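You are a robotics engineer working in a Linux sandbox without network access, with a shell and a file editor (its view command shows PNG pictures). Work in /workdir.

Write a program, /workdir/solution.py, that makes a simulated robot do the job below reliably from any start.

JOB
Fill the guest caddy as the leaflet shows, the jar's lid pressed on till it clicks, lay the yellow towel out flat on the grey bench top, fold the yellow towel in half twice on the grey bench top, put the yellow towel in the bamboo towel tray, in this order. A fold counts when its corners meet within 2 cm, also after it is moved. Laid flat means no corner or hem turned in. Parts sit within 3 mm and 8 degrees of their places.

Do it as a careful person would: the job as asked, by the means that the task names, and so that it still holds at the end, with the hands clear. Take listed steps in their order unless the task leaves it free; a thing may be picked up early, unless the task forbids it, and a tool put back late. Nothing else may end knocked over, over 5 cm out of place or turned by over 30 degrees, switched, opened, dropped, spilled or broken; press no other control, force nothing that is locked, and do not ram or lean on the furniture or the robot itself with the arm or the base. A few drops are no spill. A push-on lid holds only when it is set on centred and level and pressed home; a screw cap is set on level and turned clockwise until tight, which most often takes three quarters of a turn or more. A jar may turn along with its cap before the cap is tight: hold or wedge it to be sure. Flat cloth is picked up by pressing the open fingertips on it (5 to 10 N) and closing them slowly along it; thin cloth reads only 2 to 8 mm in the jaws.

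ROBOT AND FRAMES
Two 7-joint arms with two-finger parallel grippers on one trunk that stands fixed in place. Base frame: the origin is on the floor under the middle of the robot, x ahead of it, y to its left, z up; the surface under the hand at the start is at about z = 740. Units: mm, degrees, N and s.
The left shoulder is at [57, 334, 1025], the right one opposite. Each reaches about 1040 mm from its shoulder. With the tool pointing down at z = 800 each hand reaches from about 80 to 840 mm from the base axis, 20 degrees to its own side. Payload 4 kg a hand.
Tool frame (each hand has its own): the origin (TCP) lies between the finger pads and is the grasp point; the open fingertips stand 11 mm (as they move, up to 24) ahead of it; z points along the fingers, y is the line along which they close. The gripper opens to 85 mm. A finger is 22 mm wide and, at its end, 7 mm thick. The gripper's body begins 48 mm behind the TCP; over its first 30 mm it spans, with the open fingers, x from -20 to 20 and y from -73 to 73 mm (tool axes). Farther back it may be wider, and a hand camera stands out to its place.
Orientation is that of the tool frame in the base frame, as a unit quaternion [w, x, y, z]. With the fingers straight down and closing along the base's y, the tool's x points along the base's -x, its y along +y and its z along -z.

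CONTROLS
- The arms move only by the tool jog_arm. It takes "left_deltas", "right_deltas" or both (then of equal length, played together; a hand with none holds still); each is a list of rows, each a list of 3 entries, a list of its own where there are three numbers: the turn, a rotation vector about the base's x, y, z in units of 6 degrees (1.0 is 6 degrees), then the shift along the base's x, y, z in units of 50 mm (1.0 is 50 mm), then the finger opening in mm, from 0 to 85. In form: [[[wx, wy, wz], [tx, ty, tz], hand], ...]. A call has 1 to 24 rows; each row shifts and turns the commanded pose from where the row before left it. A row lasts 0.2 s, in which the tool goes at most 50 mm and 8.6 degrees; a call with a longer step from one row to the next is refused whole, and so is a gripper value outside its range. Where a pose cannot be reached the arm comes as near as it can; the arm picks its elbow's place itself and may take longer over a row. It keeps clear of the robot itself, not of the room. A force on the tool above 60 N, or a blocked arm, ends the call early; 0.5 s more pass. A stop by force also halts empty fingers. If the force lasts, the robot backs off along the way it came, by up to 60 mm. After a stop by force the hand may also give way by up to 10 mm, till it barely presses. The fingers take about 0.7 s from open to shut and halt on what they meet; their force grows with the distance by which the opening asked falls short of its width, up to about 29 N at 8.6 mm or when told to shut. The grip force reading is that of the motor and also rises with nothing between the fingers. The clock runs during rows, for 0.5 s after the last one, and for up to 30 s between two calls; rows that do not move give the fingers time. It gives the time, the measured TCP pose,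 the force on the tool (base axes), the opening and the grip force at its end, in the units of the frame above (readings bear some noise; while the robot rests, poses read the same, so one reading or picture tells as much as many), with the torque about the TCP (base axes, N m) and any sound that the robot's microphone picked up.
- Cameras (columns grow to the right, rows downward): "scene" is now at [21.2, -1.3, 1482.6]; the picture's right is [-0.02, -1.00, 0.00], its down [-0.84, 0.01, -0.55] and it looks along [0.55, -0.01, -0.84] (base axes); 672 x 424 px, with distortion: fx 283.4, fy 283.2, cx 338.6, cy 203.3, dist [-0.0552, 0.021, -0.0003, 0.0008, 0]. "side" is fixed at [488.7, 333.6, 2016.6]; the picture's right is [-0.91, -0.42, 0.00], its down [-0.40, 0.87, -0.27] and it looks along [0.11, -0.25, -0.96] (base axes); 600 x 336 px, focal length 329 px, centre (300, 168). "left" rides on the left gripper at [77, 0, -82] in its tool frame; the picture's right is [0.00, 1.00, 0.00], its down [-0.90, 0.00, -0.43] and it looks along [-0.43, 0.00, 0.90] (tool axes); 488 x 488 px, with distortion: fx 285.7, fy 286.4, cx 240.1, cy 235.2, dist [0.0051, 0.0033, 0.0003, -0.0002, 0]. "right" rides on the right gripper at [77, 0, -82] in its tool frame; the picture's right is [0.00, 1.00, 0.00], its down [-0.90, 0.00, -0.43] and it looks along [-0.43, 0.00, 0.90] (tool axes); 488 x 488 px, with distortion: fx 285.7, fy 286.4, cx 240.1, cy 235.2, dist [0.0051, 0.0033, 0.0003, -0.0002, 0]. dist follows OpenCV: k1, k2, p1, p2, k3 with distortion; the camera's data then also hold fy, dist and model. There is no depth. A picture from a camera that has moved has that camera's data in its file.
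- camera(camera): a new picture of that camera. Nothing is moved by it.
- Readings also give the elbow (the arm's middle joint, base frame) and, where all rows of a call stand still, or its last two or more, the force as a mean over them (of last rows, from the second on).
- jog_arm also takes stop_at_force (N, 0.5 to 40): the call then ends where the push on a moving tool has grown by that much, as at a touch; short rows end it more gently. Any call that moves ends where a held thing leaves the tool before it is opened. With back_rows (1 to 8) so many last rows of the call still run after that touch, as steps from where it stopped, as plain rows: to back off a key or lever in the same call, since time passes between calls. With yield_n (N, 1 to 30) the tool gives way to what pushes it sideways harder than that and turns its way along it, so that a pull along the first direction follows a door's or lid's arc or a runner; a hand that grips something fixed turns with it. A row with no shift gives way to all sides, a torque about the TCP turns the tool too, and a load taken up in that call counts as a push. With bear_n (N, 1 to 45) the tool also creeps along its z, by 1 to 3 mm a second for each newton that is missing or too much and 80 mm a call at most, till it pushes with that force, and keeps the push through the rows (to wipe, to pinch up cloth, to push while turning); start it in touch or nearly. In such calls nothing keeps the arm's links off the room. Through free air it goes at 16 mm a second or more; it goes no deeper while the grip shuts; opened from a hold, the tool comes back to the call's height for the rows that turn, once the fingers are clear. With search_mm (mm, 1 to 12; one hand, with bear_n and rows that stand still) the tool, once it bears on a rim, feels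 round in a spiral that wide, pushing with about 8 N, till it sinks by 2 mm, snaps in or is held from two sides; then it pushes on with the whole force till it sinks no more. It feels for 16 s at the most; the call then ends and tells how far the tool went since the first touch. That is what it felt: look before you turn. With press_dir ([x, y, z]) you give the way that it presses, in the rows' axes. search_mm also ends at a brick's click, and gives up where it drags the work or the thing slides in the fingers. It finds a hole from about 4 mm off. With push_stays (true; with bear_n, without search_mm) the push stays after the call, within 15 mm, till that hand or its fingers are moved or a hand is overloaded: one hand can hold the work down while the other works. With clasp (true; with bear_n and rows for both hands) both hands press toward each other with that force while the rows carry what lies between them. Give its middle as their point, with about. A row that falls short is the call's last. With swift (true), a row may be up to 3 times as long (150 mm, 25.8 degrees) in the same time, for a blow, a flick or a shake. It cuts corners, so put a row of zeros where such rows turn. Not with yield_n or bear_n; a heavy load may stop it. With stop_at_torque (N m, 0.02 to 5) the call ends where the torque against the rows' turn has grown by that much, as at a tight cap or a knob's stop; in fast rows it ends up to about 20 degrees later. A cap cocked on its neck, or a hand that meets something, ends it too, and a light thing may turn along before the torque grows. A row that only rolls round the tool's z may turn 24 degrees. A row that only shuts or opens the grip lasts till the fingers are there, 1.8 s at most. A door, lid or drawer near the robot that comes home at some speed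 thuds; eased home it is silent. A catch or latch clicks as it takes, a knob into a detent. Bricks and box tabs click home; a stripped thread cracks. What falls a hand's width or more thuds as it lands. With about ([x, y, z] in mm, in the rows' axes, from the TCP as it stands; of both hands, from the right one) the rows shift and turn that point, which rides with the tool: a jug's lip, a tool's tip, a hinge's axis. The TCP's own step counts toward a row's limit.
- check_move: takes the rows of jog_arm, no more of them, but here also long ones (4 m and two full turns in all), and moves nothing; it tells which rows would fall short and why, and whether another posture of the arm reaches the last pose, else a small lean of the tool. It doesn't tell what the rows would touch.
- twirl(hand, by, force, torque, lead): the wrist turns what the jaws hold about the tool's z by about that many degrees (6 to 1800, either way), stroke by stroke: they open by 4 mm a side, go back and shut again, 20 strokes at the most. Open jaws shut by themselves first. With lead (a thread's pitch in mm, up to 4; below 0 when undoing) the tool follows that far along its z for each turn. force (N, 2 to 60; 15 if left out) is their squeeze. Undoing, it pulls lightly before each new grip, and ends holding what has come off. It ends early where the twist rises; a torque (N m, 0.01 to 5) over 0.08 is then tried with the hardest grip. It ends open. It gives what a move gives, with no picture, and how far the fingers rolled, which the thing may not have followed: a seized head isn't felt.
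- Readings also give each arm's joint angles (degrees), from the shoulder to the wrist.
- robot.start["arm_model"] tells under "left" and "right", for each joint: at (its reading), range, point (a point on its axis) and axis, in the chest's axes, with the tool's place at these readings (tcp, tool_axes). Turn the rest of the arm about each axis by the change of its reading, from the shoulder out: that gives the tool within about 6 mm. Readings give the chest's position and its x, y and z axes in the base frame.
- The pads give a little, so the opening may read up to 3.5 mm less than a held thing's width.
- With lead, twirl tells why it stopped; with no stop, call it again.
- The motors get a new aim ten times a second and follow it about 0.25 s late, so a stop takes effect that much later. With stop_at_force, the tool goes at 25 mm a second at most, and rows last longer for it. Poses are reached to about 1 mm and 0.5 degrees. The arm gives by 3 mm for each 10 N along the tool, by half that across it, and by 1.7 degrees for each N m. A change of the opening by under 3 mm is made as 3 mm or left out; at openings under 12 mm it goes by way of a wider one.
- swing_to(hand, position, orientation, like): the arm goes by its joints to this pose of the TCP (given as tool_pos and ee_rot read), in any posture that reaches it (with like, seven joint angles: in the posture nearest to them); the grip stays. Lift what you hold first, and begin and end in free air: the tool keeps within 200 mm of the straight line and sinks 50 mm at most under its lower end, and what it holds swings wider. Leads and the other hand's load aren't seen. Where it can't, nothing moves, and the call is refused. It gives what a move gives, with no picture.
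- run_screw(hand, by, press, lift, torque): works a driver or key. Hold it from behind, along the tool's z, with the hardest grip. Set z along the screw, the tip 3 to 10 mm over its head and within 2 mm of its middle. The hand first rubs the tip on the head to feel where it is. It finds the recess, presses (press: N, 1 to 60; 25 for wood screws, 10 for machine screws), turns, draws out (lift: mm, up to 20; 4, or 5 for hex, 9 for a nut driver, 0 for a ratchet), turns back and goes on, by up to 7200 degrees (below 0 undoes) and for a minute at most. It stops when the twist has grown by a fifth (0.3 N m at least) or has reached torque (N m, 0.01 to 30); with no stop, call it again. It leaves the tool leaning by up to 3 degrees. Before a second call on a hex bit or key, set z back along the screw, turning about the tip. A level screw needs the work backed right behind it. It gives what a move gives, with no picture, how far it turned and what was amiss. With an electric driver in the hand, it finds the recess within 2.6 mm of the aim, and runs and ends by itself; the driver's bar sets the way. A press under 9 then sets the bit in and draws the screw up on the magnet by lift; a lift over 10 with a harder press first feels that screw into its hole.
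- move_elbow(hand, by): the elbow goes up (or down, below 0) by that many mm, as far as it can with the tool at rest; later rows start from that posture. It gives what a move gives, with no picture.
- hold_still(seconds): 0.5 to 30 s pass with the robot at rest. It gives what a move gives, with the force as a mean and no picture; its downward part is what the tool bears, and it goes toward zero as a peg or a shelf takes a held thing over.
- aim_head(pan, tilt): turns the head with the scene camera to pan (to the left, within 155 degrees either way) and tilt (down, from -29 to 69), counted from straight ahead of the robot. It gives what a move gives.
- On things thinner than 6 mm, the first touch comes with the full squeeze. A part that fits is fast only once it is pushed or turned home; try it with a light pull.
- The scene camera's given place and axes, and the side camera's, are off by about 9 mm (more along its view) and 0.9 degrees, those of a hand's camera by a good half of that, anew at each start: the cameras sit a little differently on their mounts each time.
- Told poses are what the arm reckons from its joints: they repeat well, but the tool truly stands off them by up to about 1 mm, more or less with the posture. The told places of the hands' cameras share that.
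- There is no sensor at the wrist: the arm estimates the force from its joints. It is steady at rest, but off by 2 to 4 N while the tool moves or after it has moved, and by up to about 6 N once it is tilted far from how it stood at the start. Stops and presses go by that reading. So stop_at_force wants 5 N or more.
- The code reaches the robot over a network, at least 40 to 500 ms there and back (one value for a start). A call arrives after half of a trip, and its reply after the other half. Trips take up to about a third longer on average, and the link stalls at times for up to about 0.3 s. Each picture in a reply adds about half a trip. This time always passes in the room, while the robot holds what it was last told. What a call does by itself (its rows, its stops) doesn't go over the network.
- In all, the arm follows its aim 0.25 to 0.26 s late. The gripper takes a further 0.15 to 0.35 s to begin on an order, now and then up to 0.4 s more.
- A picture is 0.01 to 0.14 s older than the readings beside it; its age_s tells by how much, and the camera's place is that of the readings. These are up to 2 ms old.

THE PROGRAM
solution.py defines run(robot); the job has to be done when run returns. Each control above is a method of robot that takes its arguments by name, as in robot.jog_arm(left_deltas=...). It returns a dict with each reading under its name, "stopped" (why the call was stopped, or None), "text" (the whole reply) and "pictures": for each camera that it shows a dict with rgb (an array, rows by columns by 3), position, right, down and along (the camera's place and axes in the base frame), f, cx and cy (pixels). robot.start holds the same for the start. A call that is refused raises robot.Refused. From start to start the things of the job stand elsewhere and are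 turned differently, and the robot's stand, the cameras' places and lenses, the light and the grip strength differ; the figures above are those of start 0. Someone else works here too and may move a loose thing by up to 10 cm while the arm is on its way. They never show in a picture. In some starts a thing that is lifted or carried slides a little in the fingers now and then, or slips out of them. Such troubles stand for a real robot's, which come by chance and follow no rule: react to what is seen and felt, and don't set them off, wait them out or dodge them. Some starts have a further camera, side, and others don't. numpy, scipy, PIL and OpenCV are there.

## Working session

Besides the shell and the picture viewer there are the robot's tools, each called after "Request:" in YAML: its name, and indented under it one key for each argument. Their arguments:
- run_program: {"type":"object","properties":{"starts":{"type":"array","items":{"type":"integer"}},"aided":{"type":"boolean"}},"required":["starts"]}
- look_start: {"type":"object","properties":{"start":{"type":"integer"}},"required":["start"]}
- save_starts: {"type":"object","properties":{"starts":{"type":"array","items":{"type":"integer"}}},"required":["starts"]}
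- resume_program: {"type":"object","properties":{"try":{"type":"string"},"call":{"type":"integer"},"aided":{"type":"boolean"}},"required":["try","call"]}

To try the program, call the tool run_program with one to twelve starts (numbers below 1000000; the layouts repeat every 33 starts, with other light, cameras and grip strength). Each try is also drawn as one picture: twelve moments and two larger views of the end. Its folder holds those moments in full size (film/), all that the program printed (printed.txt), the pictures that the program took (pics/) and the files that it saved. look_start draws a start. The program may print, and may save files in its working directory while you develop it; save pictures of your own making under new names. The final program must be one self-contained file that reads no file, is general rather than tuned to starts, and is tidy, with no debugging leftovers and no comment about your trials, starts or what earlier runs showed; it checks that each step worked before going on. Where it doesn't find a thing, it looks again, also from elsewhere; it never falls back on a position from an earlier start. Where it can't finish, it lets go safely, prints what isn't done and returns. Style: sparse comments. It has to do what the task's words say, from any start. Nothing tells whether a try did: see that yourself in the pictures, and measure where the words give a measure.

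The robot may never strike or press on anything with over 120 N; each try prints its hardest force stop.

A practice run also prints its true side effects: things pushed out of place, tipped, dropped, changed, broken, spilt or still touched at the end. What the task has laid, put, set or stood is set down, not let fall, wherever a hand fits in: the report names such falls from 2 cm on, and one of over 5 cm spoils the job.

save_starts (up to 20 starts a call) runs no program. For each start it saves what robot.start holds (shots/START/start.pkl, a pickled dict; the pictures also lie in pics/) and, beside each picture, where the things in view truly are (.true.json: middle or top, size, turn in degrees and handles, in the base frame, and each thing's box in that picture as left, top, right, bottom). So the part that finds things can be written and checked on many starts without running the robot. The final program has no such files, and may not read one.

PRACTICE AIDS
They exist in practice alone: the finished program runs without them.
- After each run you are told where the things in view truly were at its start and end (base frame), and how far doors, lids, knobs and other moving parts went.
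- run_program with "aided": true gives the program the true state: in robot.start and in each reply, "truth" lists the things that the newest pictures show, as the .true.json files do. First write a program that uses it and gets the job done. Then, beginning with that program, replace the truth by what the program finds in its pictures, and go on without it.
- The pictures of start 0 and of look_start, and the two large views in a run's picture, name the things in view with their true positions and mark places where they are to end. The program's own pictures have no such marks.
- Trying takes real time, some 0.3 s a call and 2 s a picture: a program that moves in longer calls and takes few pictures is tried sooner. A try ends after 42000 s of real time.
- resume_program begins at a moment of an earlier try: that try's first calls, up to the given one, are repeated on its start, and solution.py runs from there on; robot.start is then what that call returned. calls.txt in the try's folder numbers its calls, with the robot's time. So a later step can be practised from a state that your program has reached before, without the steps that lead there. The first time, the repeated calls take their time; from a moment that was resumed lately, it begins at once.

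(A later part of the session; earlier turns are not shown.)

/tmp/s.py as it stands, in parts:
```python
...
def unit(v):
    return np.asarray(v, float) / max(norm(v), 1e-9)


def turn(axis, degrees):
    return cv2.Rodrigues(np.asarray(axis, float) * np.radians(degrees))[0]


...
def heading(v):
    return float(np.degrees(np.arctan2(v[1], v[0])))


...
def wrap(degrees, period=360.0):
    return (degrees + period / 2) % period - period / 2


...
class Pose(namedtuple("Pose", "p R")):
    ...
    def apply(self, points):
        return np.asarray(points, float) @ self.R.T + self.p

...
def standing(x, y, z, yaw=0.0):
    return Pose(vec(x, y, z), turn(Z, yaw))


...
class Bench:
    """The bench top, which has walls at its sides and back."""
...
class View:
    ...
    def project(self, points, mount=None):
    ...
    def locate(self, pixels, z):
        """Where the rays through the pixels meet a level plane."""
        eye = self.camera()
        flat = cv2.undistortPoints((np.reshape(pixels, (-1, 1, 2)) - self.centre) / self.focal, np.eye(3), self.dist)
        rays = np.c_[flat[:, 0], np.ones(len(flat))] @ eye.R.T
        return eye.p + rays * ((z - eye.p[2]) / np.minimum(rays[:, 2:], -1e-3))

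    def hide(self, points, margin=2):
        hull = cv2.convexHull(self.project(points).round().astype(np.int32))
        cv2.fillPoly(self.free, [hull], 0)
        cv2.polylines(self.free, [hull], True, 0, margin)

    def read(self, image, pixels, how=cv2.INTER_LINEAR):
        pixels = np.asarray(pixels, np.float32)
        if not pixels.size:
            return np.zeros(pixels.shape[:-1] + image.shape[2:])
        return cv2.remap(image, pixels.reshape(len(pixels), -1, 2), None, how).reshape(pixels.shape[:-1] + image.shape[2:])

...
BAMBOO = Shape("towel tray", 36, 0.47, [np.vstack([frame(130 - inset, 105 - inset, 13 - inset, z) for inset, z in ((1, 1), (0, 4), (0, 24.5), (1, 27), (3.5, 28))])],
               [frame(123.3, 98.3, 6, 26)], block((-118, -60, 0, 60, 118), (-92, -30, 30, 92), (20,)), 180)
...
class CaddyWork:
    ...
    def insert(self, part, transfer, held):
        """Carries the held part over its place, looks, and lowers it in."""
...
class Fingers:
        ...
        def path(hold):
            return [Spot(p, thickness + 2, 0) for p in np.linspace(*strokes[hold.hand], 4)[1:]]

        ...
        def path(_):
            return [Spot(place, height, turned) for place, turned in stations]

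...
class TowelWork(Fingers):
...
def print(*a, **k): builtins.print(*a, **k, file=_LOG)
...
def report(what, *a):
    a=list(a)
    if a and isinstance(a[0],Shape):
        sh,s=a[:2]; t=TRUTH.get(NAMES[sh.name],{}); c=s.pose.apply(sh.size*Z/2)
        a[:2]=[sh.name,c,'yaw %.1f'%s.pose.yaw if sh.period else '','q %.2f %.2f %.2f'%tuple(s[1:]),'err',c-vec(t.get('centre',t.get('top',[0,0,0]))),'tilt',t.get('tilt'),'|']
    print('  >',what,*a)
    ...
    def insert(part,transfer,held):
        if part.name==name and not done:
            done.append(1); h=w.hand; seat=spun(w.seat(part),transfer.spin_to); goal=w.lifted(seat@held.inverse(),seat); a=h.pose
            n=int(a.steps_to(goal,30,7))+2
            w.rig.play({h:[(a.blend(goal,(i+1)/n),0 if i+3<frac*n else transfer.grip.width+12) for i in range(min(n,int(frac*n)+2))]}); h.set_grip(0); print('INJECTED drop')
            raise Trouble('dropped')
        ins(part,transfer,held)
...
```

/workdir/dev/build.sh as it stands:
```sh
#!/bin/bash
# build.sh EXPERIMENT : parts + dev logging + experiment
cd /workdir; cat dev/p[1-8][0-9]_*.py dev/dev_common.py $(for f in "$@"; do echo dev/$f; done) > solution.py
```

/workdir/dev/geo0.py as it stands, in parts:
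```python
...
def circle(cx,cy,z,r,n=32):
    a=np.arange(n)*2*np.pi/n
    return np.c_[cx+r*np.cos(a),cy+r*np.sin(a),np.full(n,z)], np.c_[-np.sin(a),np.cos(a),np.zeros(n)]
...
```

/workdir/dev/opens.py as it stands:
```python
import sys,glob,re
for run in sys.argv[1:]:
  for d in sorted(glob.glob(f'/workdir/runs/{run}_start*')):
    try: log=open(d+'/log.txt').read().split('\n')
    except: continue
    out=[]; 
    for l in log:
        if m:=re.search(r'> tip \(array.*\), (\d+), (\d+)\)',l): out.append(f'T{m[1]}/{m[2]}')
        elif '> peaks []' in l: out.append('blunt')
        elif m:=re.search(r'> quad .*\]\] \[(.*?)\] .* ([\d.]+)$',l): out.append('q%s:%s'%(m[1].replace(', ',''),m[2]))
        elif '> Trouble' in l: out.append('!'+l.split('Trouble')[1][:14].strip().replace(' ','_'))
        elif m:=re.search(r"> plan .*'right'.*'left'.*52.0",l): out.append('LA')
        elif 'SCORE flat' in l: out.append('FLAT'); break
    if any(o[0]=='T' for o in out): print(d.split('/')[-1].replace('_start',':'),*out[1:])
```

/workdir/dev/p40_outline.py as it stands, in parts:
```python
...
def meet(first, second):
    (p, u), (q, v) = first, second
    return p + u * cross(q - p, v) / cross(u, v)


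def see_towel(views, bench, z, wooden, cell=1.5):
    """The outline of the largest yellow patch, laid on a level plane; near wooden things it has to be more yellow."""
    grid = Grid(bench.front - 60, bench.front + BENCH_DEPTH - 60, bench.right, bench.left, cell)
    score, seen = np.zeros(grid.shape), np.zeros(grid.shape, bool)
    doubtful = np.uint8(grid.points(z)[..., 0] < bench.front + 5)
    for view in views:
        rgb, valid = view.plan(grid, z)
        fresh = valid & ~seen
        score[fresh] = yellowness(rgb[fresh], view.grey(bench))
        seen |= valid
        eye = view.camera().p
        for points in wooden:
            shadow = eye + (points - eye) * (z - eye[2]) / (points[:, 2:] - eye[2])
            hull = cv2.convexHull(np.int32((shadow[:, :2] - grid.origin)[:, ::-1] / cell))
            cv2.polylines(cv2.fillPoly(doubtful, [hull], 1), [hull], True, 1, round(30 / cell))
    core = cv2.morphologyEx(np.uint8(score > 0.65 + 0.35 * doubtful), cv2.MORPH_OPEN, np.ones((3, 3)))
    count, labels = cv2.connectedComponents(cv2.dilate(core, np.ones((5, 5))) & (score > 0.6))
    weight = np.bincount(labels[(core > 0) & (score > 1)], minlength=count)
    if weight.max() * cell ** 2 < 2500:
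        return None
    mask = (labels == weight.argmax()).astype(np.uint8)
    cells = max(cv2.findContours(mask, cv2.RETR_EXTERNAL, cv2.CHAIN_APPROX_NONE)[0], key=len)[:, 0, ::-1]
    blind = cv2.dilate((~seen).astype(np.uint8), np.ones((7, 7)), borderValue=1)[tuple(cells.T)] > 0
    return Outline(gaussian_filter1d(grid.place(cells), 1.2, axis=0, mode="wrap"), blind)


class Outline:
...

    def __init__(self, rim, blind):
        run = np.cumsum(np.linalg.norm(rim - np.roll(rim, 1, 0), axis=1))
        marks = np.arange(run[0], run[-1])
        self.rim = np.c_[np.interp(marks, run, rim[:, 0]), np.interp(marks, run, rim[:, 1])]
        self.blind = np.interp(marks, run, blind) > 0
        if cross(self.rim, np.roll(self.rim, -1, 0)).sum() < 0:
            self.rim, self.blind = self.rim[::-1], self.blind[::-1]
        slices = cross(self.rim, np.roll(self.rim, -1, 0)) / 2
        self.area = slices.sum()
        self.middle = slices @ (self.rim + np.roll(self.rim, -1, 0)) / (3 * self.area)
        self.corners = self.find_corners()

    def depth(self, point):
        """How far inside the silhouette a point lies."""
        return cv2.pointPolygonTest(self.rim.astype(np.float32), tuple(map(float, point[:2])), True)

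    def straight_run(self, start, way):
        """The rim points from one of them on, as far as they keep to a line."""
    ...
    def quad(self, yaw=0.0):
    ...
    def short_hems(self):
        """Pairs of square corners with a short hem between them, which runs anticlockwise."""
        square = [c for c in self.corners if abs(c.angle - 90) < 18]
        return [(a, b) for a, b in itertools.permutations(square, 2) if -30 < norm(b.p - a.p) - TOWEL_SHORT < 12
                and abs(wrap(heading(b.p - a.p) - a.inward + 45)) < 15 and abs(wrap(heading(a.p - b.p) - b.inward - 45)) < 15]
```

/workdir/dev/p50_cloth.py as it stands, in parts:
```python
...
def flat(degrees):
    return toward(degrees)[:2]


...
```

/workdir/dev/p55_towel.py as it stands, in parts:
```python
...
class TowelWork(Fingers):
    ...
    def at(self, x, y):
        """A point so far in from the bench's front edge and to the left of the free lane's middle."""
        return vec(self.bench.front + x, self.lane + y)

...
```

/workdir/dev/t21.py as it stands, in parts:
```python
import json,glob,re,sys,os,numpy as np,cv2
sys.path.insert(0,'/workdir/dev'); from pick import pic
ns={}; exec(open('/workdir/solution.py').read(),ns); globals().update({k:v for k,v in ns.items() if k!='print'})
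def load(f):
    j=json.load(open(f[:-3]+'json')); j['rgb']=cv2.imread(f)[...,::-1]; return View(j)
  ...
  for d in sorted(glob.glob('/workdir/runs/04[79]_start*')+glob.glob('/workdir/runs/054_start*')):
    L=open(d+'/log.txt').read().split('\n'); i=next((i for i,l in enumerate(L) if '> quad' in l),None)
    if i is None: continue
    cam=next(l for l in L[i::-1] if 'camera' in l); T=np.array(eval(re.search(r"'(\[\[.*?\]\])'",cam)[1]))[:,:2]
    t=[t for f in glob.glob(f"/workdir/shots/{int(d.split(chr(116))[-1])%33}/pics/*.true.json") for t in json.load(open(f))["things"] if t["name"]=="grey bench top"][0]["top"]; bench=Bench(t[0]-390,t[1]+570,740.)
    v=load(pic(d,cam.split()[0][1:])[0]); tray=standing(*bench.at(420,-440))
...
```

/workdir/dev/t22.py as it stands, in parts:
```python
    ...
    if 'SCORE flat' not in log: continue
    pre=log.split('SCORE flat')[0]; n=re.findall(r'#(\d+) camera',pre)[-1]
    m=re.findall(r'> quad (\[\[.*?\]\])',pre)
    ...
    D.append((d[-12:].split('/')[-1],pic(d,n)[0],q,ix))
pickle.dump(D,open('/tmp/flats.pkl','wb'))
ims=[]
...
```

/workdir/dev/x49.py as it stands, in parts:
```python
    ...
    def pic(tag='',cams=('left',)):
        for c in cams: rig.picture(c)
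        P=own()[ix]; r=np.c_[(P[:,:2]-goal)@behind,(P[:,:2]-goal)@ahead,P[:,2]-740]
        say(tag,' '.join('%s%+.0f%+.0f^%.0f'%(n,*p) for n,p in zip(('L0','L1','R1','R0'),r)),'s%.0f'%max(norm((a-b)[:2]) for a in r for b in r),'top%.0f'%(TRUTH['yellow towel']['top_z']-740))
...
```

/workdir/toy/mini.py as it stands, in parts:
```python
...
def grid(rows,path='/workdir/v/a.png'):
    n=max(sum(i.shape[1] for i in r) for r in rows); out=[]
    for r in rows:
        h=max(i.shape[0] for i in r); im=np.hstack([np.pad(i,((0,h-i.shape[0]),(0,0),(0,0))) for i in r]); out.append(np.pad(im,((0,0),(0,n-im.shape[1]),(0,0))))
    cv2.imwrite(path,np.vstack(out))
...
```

View /workdir/v/a.png

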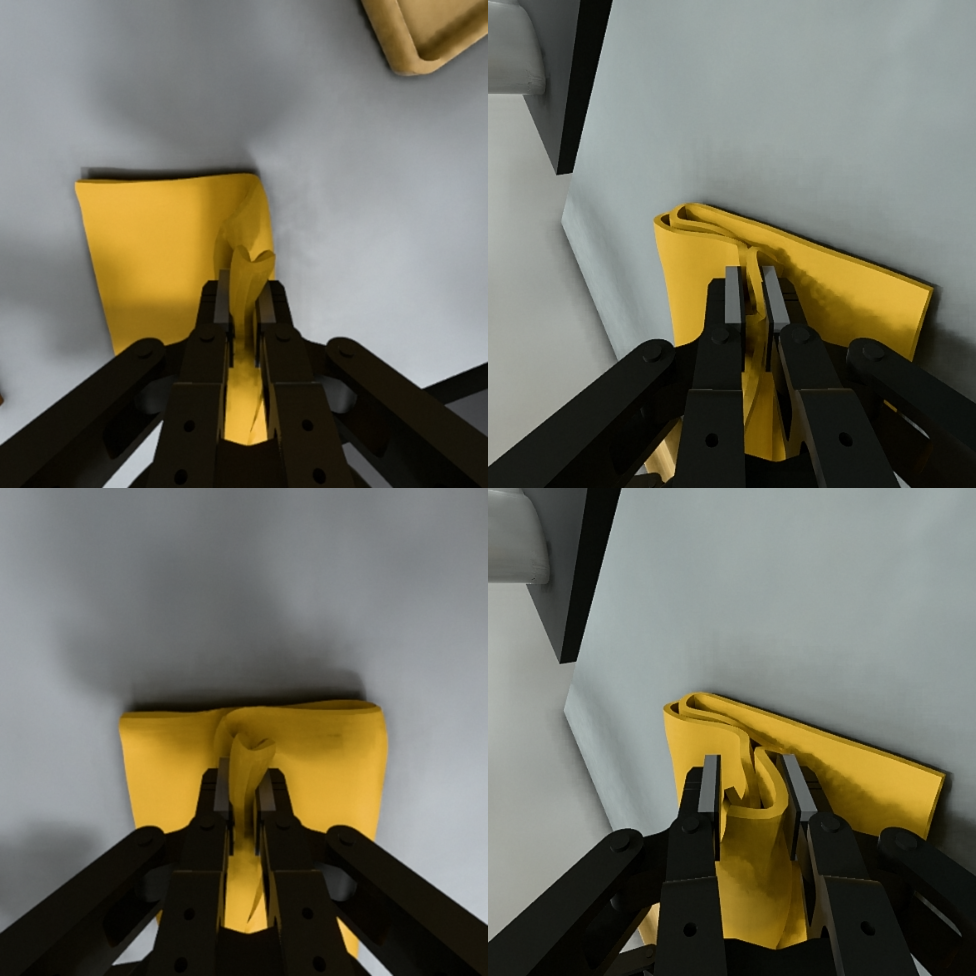

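```bash
cd /workdir; python3 dev/opens.py 049 054 062; python3 dev/folds.py 054 062; python3 dev/four.py 062
```

```text
049:132 T89/435 q1111:1.0 q1111:1.03 FLAT
049:133 T89/461 q0111:0.91 q1111:1.03 FLAT
049:134 T90/475 q0111:0.99 q1111:1.03 FLAT
049:135 T98/329 !the_towel_was q0111:0.35 T93/372 !the_towel_was q0010:0.4 T97/277 !the_towel_was q0110:0.32 T92/277 !the_towel_was q1110:0.37 T95/307 !the_towel_was q0011:0.32 T107/377 !the_towel_was q0110:0.43 T89/461
049:137 T93/466 q0111:0.92 q1111:1.03 FLAT
049:144 T89/454 q1111:1.0 q1111:1.03 FLAT
049:148 T88/471 q1111:1.01 q1111:1.03 FLAT
049:149 T91/464 q0111:0.94 q1111:1.04 FLAT
049:156 T93/377 !the_towel_was q1100:0.4 T91/455 q1111:1.0 q1111:1.03 FLAT
049:164 T88/458 q0111:0.93 q1111:1.03 FLAT
054:165 T76/451 blunt q0111:0.89 !stopped_in_ro q0111:0.89 q1110:1.01 LA q1110:1.0 q1110:1.02 q1110:1.02 LA q1111:0.99
054:166 T92/475 q1111:1.01 q1111:1.03 FLAT
054:167 T74/464 q1111:0.98 q1111:1.02 FLAT
054:170 T88/452 q0111:0.99 q1111:1.0 q1111:1.02 FLAT
054:176 T90/455 q0111:0.92 q1111:1.03 FLAT
054:177 T101/375 !the_towel_was q0100:0.42 T94/367 !the_towel_was q1010:0.39 T86/309 !the_towel_was q1000:0.34 T94/388 q1011:0.55 !the_towel_can q1011:0.55 !the_towel_can q1011:0.55 T92/438 !stopped_in_ro q1000:0.44 !stopped_in_ro
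054:179 T90/467 q1111:0.98 !stopped_in_ro q1111:0.98 !stopped_in_ro q1111:0.98 q1111:1.03 FLAT
054:181 T42/460 blunt q0111:0.84 q1111:1.03 FLAT
054:182 T89/471 q0111:0.94 q1111:1.04 FLAT
054:186 T88/469 q0111:0.91 q1111:1.02 FLAT
054:193 T91/462 q0111:0.92 q1111:1.03 FLAT
054:197 T87/434 q0111:0.87 q1111:1.01 FLAT
062:198 T89/419 q1111:1.01 q1111:1.03 FLAT
062:199 T90/462 q0111:0.93 q1111:1.02 FLAT
062:200 T93/412 blunt q1010:0.64 T67/461 q0011:0.78 T90/404 q1010:0.7
062:201 T86/444 q1111:0.97 q1111:1.02 FLAT
062:202 T87/456 q1111:1.0 q1111:1.03 FLAT
062:203 T60/475 q0011:0.7 T56/471 q0111:0.73 T96/427
062:204 T57/481 q1111:0.99 q1111:1.03 FLAT
062:205 T88/448 q0111:0.89 q1111:1.03 FLAT
062:210 T89/473 q1111:0.99 q1111:1.04 FLAT
062:214 T87/474 q1111:1.0 q1111:1.02 FLAT
062:222 T88/451 q0111:0.91 q1111:1.02 FLAT
062:230 !stopped_in_ro q1000:0.32 T94/311 T92/311 !the_towel_was q1111:0.39 LA q0100:0.58 T93/419 blunt q1010:0.8
166|T0 B0|t223|F1 L+40+11 R+41+12 w298 [165 297 143 316]
167|T0 B0|t182|F1 L -9 -5 R +4 -7 w297 [202 301 193 298]
170|T0 B0|t248|F1 L+52+13 R+39+13 w296 [166 295 150 310]
176|T0 B0|t203|F1 L+47+10 R+34+12 w298 [163 296 136 307]
179|T2 B0|t226|F1 L -3 +1 R -5 +2 w299 [201 301 203 300]
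182|T0 B0|t198|F1 L -4 +0 R -0 +2 w299 [203 301 200 296]
186|T0 B0|t223|F1 L +7+11 R-10+10 w295 [191 298 200 300]
193|T0 B0|t195|F1 L -2 +1 R -9 -1 w296 [200 300 202 303]
197|T0 B0|t232|F1 L+44+13 R+34+13 w296 [163 294 167 293]
198|T0 B0|t213|F1 L-11 +7 R -2 +5 w296 [201 303 198 296]|F2 R -7+40 mid +7-74 R1-q +7-70 moved -1-11 sp99 [201 152 203 139]|s105|t103
199|T0 B0|t242|F1 L-13 +6 R -5 +4 w296 [201 300 199 292]|F2 R -3+29 mid -2 -8 R1-q +5 -3 moved -0 -5 sp29 [209 164 189 133]|s29|t28
201|T0 B0|t223|F1 L -9 +7 R -4 +4 w295 [197 302 197 289]|F2 R -5+116 mid +1-51 R1-q -1 -3 moved -3 -6 sp116 [199 159 196 140]|s120|t120
202|T0 B0|t222|F1 L -8+12 R-12+12 w298 [199 298 200 293]|F2 R-14+11 mid +4+10 R1-q -1 +1 moved -5 -8 sp23 [209 155 197 145]|s23|t25
204|T0 B0|t236|F1 L -9+12 R -5+14 w300 [200 309 191 290]|F2 R -3+15 mid +1 -3 R1-q +1-11 moved -4 -7 sp17 [209 161 194 143]|s18|t16
205|T0 B0|t235|F1 L-16 +5 R -7 +4 w296 [201 302 200 292]|F2 R -6+18 mid+13 +5 R1-q+12 +2 moved -5 -8 sp25 [227 140 201 127]|s25|t28
210|T0 B0|t204|F1 L -9 +5 R -2 +6 w298 [200 305 200 291]|F2 R +3+22 mid +6 +1 R1-q+15 +5 moved +1 -3 sp22 [217 155 194 133]|s22|t26
214|T0 B0|t202|F1 L-15 +4 R -5 +5 w297 [200 300 200 292]|F2 R -8+16 mid -1 +4 R1-q -2 -3 moved -4-13 sp18 [209 163 200 146]|s18|t25
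222|T0 B0|t214|F1 L-13 +7 R -6 +7 w297 [200 302 197 294]|F2 R -3+19 mid +3 -4 R1-q +9 +2 moved +1 -1 sp20 [210 156 194 144]|s21|t20
198 | f -11  +6  -2 -51  +5 -91 z3,8,38,31 s99 | s -10  +7  -7 -30  -3 -98 z3,8,37,35 s105 | t  +0 +10  +8 -27  +6 -93 z9,16,41,41 s103
199 | f -12  +5  -9  +9  -7 -20 z3,7,19,27 s29 | s -13  +5 -10  +9  -8 -20 z3,6,18,26 s29 | t  +0  +8  +6 +13  +6 -15 z9,14,24,30 s28
201 | f  -9  +7  -6 +10  -1-105 z3,8,13,32 s116 | s  -8  +7  -5 +11  -6-109 z3,8,13,32 s120 | t  +7 +12 +10 +15  +4-105 z9,14,19,41 s120
202 | f -10 +13  -8 +22  +7 +11 z3,11,17,21 s23 | s  -9 +14  -7 +22  +6 +10 z3,11,17,21 s23 | t  +3 +14  +7 +24 +12 +10 z9,18,23,27 s25
204 | f -10 +11  -6 +11  -3  -5 z3,10,16,29 s17 | s -10 +12  -6 +11  -3  -5 z3,10,16,28 s18 | t  -2 +13  +2 +13  +0  -3 z9,16,22,32 s16
205 | f -16  +5  +1 +16  +8  -2 z3,3,15,20 s25 | s -15  +7  +3 +16  +8  -3 z3,3,15,20 s25 | t  -2  +9 +18 +21 +25  +2 z9,13,21,26 s28
210 | f  -9  +6  +4 +15  +1  -7 z3,15,16,21 s22 | s  -9  +6  +3 +14  -1  -8 z3,15,16,21 s22 | t  +3  +9 +14 +18  +5  -6 z9,22,22,23 s26
214 | f -15  +2 -12 +13  -5  -2 z3,6,14,20 s18 | s -14  +5 -10 +15  -6  -2 z3,7,14,20 s18 | t  +0  +9 +11 +23  +7  +6 z9,15,20,26 s25
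222 | f -13  +7  -5  +9  -2 -10 z3,4,19,23 s20 | s -13  +9  -5 +10  -4 -10 z3,4,19,23 s21 | t  -6  +9  +1 +11  -3  -9 z9,14,23,28 s20
```

```bash
cd /workdir/dev; cat > t23.py <<'E'
import sys; sys.path.insert(0,'/workdir/dev')
from t21 import *
import pickle
D=[]
tag=sys.argv[1]
for r in sys.argv[2:]:
 for d in sorted(glob.glob(f'/workdir/runs/{r}_start*')):
    log=open(d+'/log.txt').read()
    for m in re.finditer(rf'> {tag} (\[\[.*?\]\]).*\nSCORE {tag} .*spread (\d+) .*?(\[\[.*\]\])',log):
        n=re.findall(r'#(\d+) camera',log[:m.start()])[-1]
        D.append((d.split('/')[-1],pic(d,n)[0],np.array(eval(m[1]),float),np.array(eval(m[3]),float),int(m[2])))
pickle.dump(D,open('/tmp/f2.pkl','wb'))
ims=[]
for name,f,q,c,sp in D:
    v=load(f); u=unit(q[0]-q[1]+q[3]-q[2]); w=np.array([-u[1],u[0]]); o=q[1]
    a,b=np.meshgrid(np.arange(230,-30,-1.),np.arange(30,-180,-1.),indexing='ij'); P=o+a[...,None]*u+b[...,None]*w
    im=v.read(v.rgb,v.project(np.dstack([P,np.full(P.shape[:2],755)])))[...,::-1].clip(0,255).astype(np.uint8).copy()
    for p in c:
        p=v.locate(v.project(p),755)[0][:2]; cv2.circle(im,(int(30-(p-o)@w),int(230-(p-o)@u)),1,(255,0,0),-1)
    cv2.putText(im,name.replace('start','')+' s%d'%sp,(3,12),0,.4,(0,0,255)); ims.append(im)
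print(len(ims))
while len(ims)%7: ims.append(ims[0]*0)
cv2.imwrite('/workdir/v/a.png',np.vstack([np.hstack(ims[i:i+7]) for i in range(0,len(ims),7)]))
E
python3 t23.py fold2 049 054 062
```

```text
wall clock 1798688470.7373476
18
```

View /workdir/v/a.png

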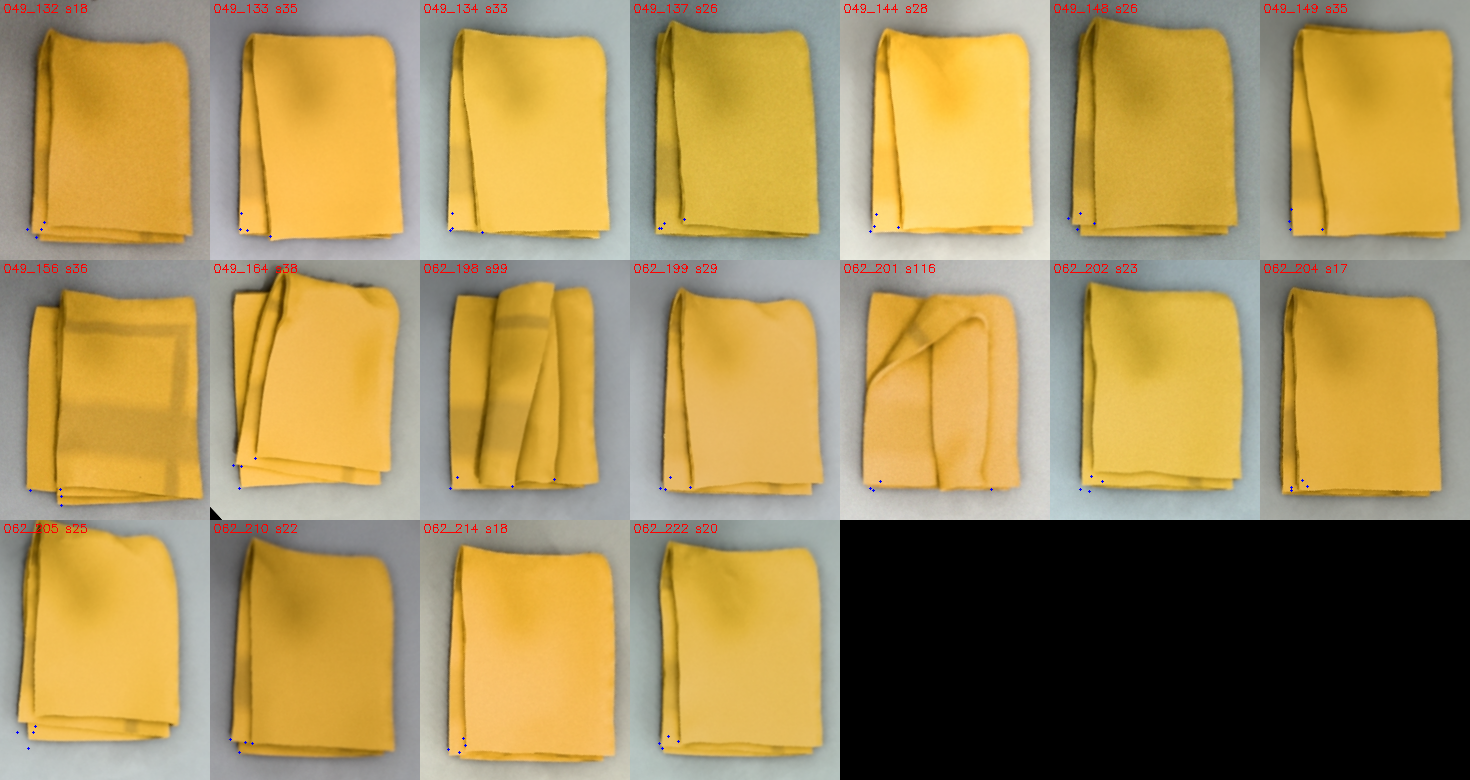

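```bash
cd /workdir/dev; cp p55_towel.py old8_p55.py; cp p40_outline.py old8_p40.py; cp p50_cloth.py old8_p50.py
python3 - <<'E'
s=open('p40_outline.py').read()
s=s.replace("""    score, seen = np.zeros(grid.shape), np.zeros(grid.shape, bool)
""","""    score, light, seen = np.zeros(grid.shape), np.zeros(grid.shape), np.zeros(grid.shape, bool)
""")
s=s.replace("""        seen |= valid
""","""        light[fresh] = np.log(rgb[fresh][:, :2].mean(1) + 5)
        seen |= valid
""")
s=s.replace("""mode="wrap"), blind)
""","""mode="wrap"), blind, grid, light)
""")
s=s.replace("""    def __init__(self, rim, blind):
        run =""","""    def __init__(self, rim, blind, grid, light):
        self.grid, self.light = grid, light
        run =""")
s=s.replace('''    def depth(self, point):
        """How far inside the silhouette a point lies."""
        return cv2.pointPolygonTest(self.rim.astype(np.float32), tuple(map(float, point[:2])), True)

''','')
s=s.replace("- a.inward + 45)) < 15 and abs(wrap(heading(a.p - b.p) - b.inward - 45)) < 15]","- a.inward + 45)) < 22 and abs(wrap(heading(a.p - b.p) - b.inward - 45)) < 22]")
s+='''
    def dark_lines(self, origin, along, across, stretch, depth, width):
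        """For each millimetre across, how much darker than its flanks a line along the stretch is."""
        points = origin + np.arange(*stretch)[:, None, None] * unit(along) + np.arange(depth)[:, None] * unit(across)
        cells = np.float32((points - self.grid.origin) / self.grid.cell)
        profile = gaussian_filter1d(cv2.remap(self.light, cells[..., ::-1], None, cv2.INTER_LINEAR).mean(0), width / 6)
        return (np.minimum(np.roll(profile, width), np.roll(profile, -width)) - profile)[:-width] * (np.arange(depth - width) >= width)

    def marked_corner(self, quad):
        """Which corner of the flat towel the woven, L-shaped line runs round."""
        def darkness(i):
            long, short = quad.points[i ^ 1] - quad.points[i], quad.points[3 - i] - quad.points[i]
            return (self.dark_lines(quad.points[i], short, long, (25, 95), 195, 12)[135:].max()
                    + self.dark_lines(quad.points[i], long, short, (100, 140), 145, 12)[90:].max())

        report("marks", [round(darkness(i), 3) for i in range(4)])
        return max(range(4), key=darkness)

    def shortfall(self, quad):
        """How far from the open corner of the folded towel the edges of its top layer lie."""
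        far, corner, right, _ = quad.points
        steps = [np.flatnonzero(self.dark_lines(corner, along, across, stretch, depth, 6) > 0.035).max(initial=0)
                 for along, across, stretch, depth in ((far - corner, right - corner, (28, 48), 120), (right - corner, far - corner, (35, 55), 150))]
        return steps

    def span(self, yaw, depth=45):
        """The left and the right end of the near side, each where the lines that enclose its corner meet."""
        axes = turn(Z, yaw)[:2, :2]
        x, y = (self.rim @ axes).T
        sides = y[x < x.min() + depth].max(), y[x < x.min() + depth].min()
        return [axes @ (x[np.abs(y - side) < depth].min(), side) for side in sides]
'''
open('p40_outline.py','w').write(s)
E
./build.sh none.py 2>/dev/null; cat none.py
cat > t24.py <<'E'
import sys; sys.path.insert(0,'/workdir/dev')
from t21 import *
import pickle
ns['report']=lambda *a:print(*a,end=' ')
def bench_of(name):
    t=[t for f in glob.glob(f"/workdir/shots/{int(name.split(chr(116))[-1])%33}/pics/*.true.json") for t in json.load(open(f))["things"] if t["name"]=="grey bench top"][0]["top"]; return Bench(t[0]-390,t[1]+570,740.)
def outline(name,f,z):
    b=bench_of(name); v=load(f); tray=standing(*b.at(420,-440)).apply(BAMBOO.points)
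    if z>744: v.hide(tray,6)
    return see_towel([v],b,z,[tray])
if sys.argv[1]=='flat':
  for name,f,q,ix in pickle.load(open('/tmp/flats.pkl','rb')):
    o=outline(name,f,743); k=o.marked_corner(o.quad()); print(name,k,ix.index(2),'' if k==ix.index(2) else 'WRONG')
elif sys.argv[1]=='f2':
  for name,f,q,c,sp in pickle.load(open('/tmp/f2.pkl','rb')):
    o=outline(name,f,752); Q=o.quad(heading(q[0]-q[1])); u=flat(Q.yaw); w=flat(Q.yaw+90); top=c[c[:,2].argmax(),:2]
    print(name,o.shortfall(Q),'true',round((c[:,:2]@w).max()-top@w),round(top@u-(c[:,:2]@u).min()),sp,Q.sides.round(),round(min(Q.gap,999)))
else:
  for name,f,q,c,sp in pickle.load(open('/tmp/f2.pkl','rb')):
    o=outline(name,f,747); Q=o.quad(heading(q[0]-q[1])); u=flat(Q.yaw); w=flat(Q.yaw+90); l,r=o.span(Q.yaw); c=c[:,:2]
    print(name,'span %.1f true %.1f'%((l-r)@w,np.ptp(c@w)),'x err %.1f'%((l-r)@u-((c[np.argsort(c@w)[2:]]@u).min()-(c[np.argsort(c@w)[:2]]@u).min())),Q.sides.round(),round(min(Q.gap,999)))
E
python3 t24.py flat; python3 t24.py f2;  python3 t23.py fold1 054 062; python3 t24.py f1
```

```text
wall clock 1798688497.390901
marks [0.002, 0.004, 0.001, 0.18] 032_start13 3 3 
marks [0.152, 0.003, 0.001, 0.005] 032_start14 0 0 
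marks [-0.001, 0.0, 0.233, -0.001] 032_start17 2 2 
marks [0.002, 0.001, 0.151, 0.001] 032_start2 2 2 
marks [0.001, 0.003, 0.094, 0.002] 032_start20 2 2 
marks [0.002, 0.003, 0.003, 0.269] 032_start24 3 3 
marks [0.001, 0.001, 0.11, 0.001] 032_start31 2 2 
marks [0.237, 0.002, 0.007, 0.003] 047_start67 0 0 
marks [0.0, 0.052, 0.003, 0.001] 047_start69 1 1 
marks [0.179, 0.003, 0.004, 0.003] 047_start71 0 0 
marks [0.002, 0.001, 0.128, 0.001] 047_start80 2 2 
marks [0.157, 0.002, 0.004, 0.001] 047_start82 0 0 
marks [0.0, 0.001, 0.001, 0.001] 047_start83 2 2 
marks [0.001, 0.001, 0.053, 0.001] 047_start87 2 2 
marks [0.002, 0.004, 0.124, 0.005] 047_start90 2 2 
marks [0.006, 0.005, 0.053, 0.003] 047_start94 2 2 
marks [0.126, 0.003, 0.008, 0.004] 047_start96 0 0 
marks [0.004, 0.007, 0.165, 0.005] 049_start132 2 2 
marks [-0.0, 0.001, 0.19, -0.004] 049_start133 2 2 
marks [0.0, 0.001, 0.141, -0.0] 049_start134 2 2 
marks [0.003, 0.004, 0.229, 0.005] 049_start137 2 2 
marks [0.001, 0.002, 0.063, 0.001] 049_start144 2 2 
marks [0.005, 0.004, 0.2, 0.006] 049_start148 2 2 
marks [-0.0, 0.002, 0.204, -0.0] 049_start149 2 2 
marks [-0.001, 0.003, 0.004, 0.252] 049_start156 3 3 
marks [0.001, 0.001, 0.152, -0.002] 049_start164 2 2 
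marks [0.003, 0.003, 0.107, -0.001] 054_start166 2 2 
marks [0.003, 0.003, 0.125, 0.004] 054_start167 2 2 
marks [0.002, 0.001, 0.14, 0.001] 054_start170 2 2 
marks [0.003, 0.005, 0.164, 0.001] 054_start176 2 2 
marks [0.0, 0.0, 0.149, 0.001] 054_start179 2 2 
marks [0.001, 0.001, 0.094, 0.001] 054_start181 2 2 
marks [0.002, 0.001, 0.097, 0.002] 054_start182 2 2 
marks [0.003, 0.004, 0.112, 0.006] 054_start186 2 2 
marks [0.002, 0.001, 0.072, 0.001] 054_start193 2 2 
marks [0.001, -0.0, 0.061, 0.001] 054_start197 2 2 
marks [-0.001, 0.002, 0.222, 0.001] 062_start198 2 2 
marks [0.001, 0.001, 0.047, 0.001] 062_start199 2 2 
marks [0.004, 0.005, 0.061, 0.003] 062_start201 2 2 
marks [0.004, 0.003, 0.145, 0.003] 062_start202 2 2 
marks [0.002, 0.003, 0.21, -0.005] 062_start204 2 2 
marks [0.001, 0.002, 0.134, -0.001] 062_start205 2 2 
marks [0.0, 0.001, 0.226, 0.003] 062_start210 2 2 
marks [0.002, 0.004, 0.1, 0.003] 062_start214 2 2 
marks [0.001, 0.002, 0.108, 0.003] 062_start222 2 2 
wall clock 1798688507.6248891
049_start132 [12, 9] true 16 16 18 [204. 150. 199. 135.] 10
049_start133 [26, 0] true 28 0 35 [201. 166. 199. 141.] 7
049_start134 [26, 0] true 31 0 33 [204. 161. 193. 143.] 9
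049_start137 [26, 9] true 24 12 26 [214. 166. 206. 135.] 12
049_start144 [27, 0] true 28 5 28 [203. 160. 192. 142.] 9
049_start148 [12, 0] true 26 8 26 [219. 156. 197. 130.] 14
049_start149 [31, 0] true 32 2 35 [213. 167. 200. 148.] 8
049_start156 [29, 0] true 31 20 36 [184. 178. 203. 162.] 14
049_start164 [19, 27] true 21 35 38 [195. 138. 195. 157.] 23
062_start198 [111, 0] true 58 6 99 [196. 148. 198. 134.] 8
062_start199 [25, 0] true 29 5 29 [203. 148. 187. 131.] 12
062_start201 [70, 131] true 116 3 116 [197. 156. 193. 140.] 5
062_start202 [10, 13] true 11 16 23 [206. 151. 196. 144.] 12
062_start204 [15, 0] true 16 7 17 [209. 161. 193. 141.] 7
062_start205 [0, 22] true 18 24 25 [225. 138. 197. 126.] 15
062_start210 [10, 6] true 22 9 22 [217. 155. 196. 137.] 11
062_start214 [14, 0] true 17 9 18 [213. 166. 202. 150.] 7
062_start222 [17, 7] true 19 10 20 [214. 160. 198. 143.] 10
wall clock 1798688511.6075287
18
wall clock 1798688513.3797705
054_start166 span 310.4 true 311.9 x err 5.2 [165. 294. 143. 314.] 17
054_start167 span 300.1 true 303.4 x err -5.2 [199. 297. 190. 294.] 4
054_start170 span 314.7 true 311.5 x err 4.8 [168. 297. 150. 312.] 17
054_start176 span 303.6 true 311.2 x err 10.8 [159. 287. 133. 299.] 18
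054_start179 span 301.6 true 300.0 x err 1.1 [200. 301. 203. 299.] 8
054_start182 span 304.3 true 298.9 x err 0.6 [204. 303. 199. 297.] 999
054_start186 span 303.3 true 306.4 x err 5.0 [189. 294. 197. 295.] 9
054_start193 span 305.6 true 297.1 x err -0.4 [203. 305. 205. 307.] 5
054_start197 span 305.5 true 308.9 x err -0.6 [161. 288. 163. 287.] 19
062_start198 span 301.7 true 302.9 x err 2.0 [198. 298. 194. 290.] 5
062_start199 span 298.2 true 301.5 x err -4.4 [198. 294. 194. 286.] 7
062_start201 span 300.2 true 302.5 x err -0.7 [195. 297. 195. 285.] 7
062_start202 span 305.8 true 309.5 x err -0.0 [196. 293. 196. 288.] 12
062_start204 span 312.0 true 311.3 x err -1.0 [201. 311. 191. 290.] 8
062_start205 span 302.3 true 301.0 x err 3.1 [199. 298. 198. 289.] 7
062_start210 span 304.9 true 303.0 x err -3.1 [201. 304. 199. 291.] 8
062_start214 span 309.0 true 301.4 x err -0.3 [203. 303. 203. 295.] 6
062_start222 span 311.0 true 303.1 x err 0.6 [203. 307. 200. 296.] 7
```

```bash
cd /workdir; ls runs/062_start200; grep -il 'moved\|someone' runs/0[3-6]*/*.txt | head -20; sed -n 1,40p runs/062_start200/printed.txt | cut -c1-300; grep -h -i 'someone\|moved' runs/0[0-6]*/calls.txt | head
```

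```text
calls.txt
film
film.png
log.txt
pics
printed.txt
solution.py
^^^^
  File "solution.py", line 2105, in _logged
    if r.get('time_s', 0) > CAP: raise RuntimeError('time cap')
                                 ^^^^^^^^^^^^^^^^^^^^^^^^^^^^^^
RuntimeError: time cap
```

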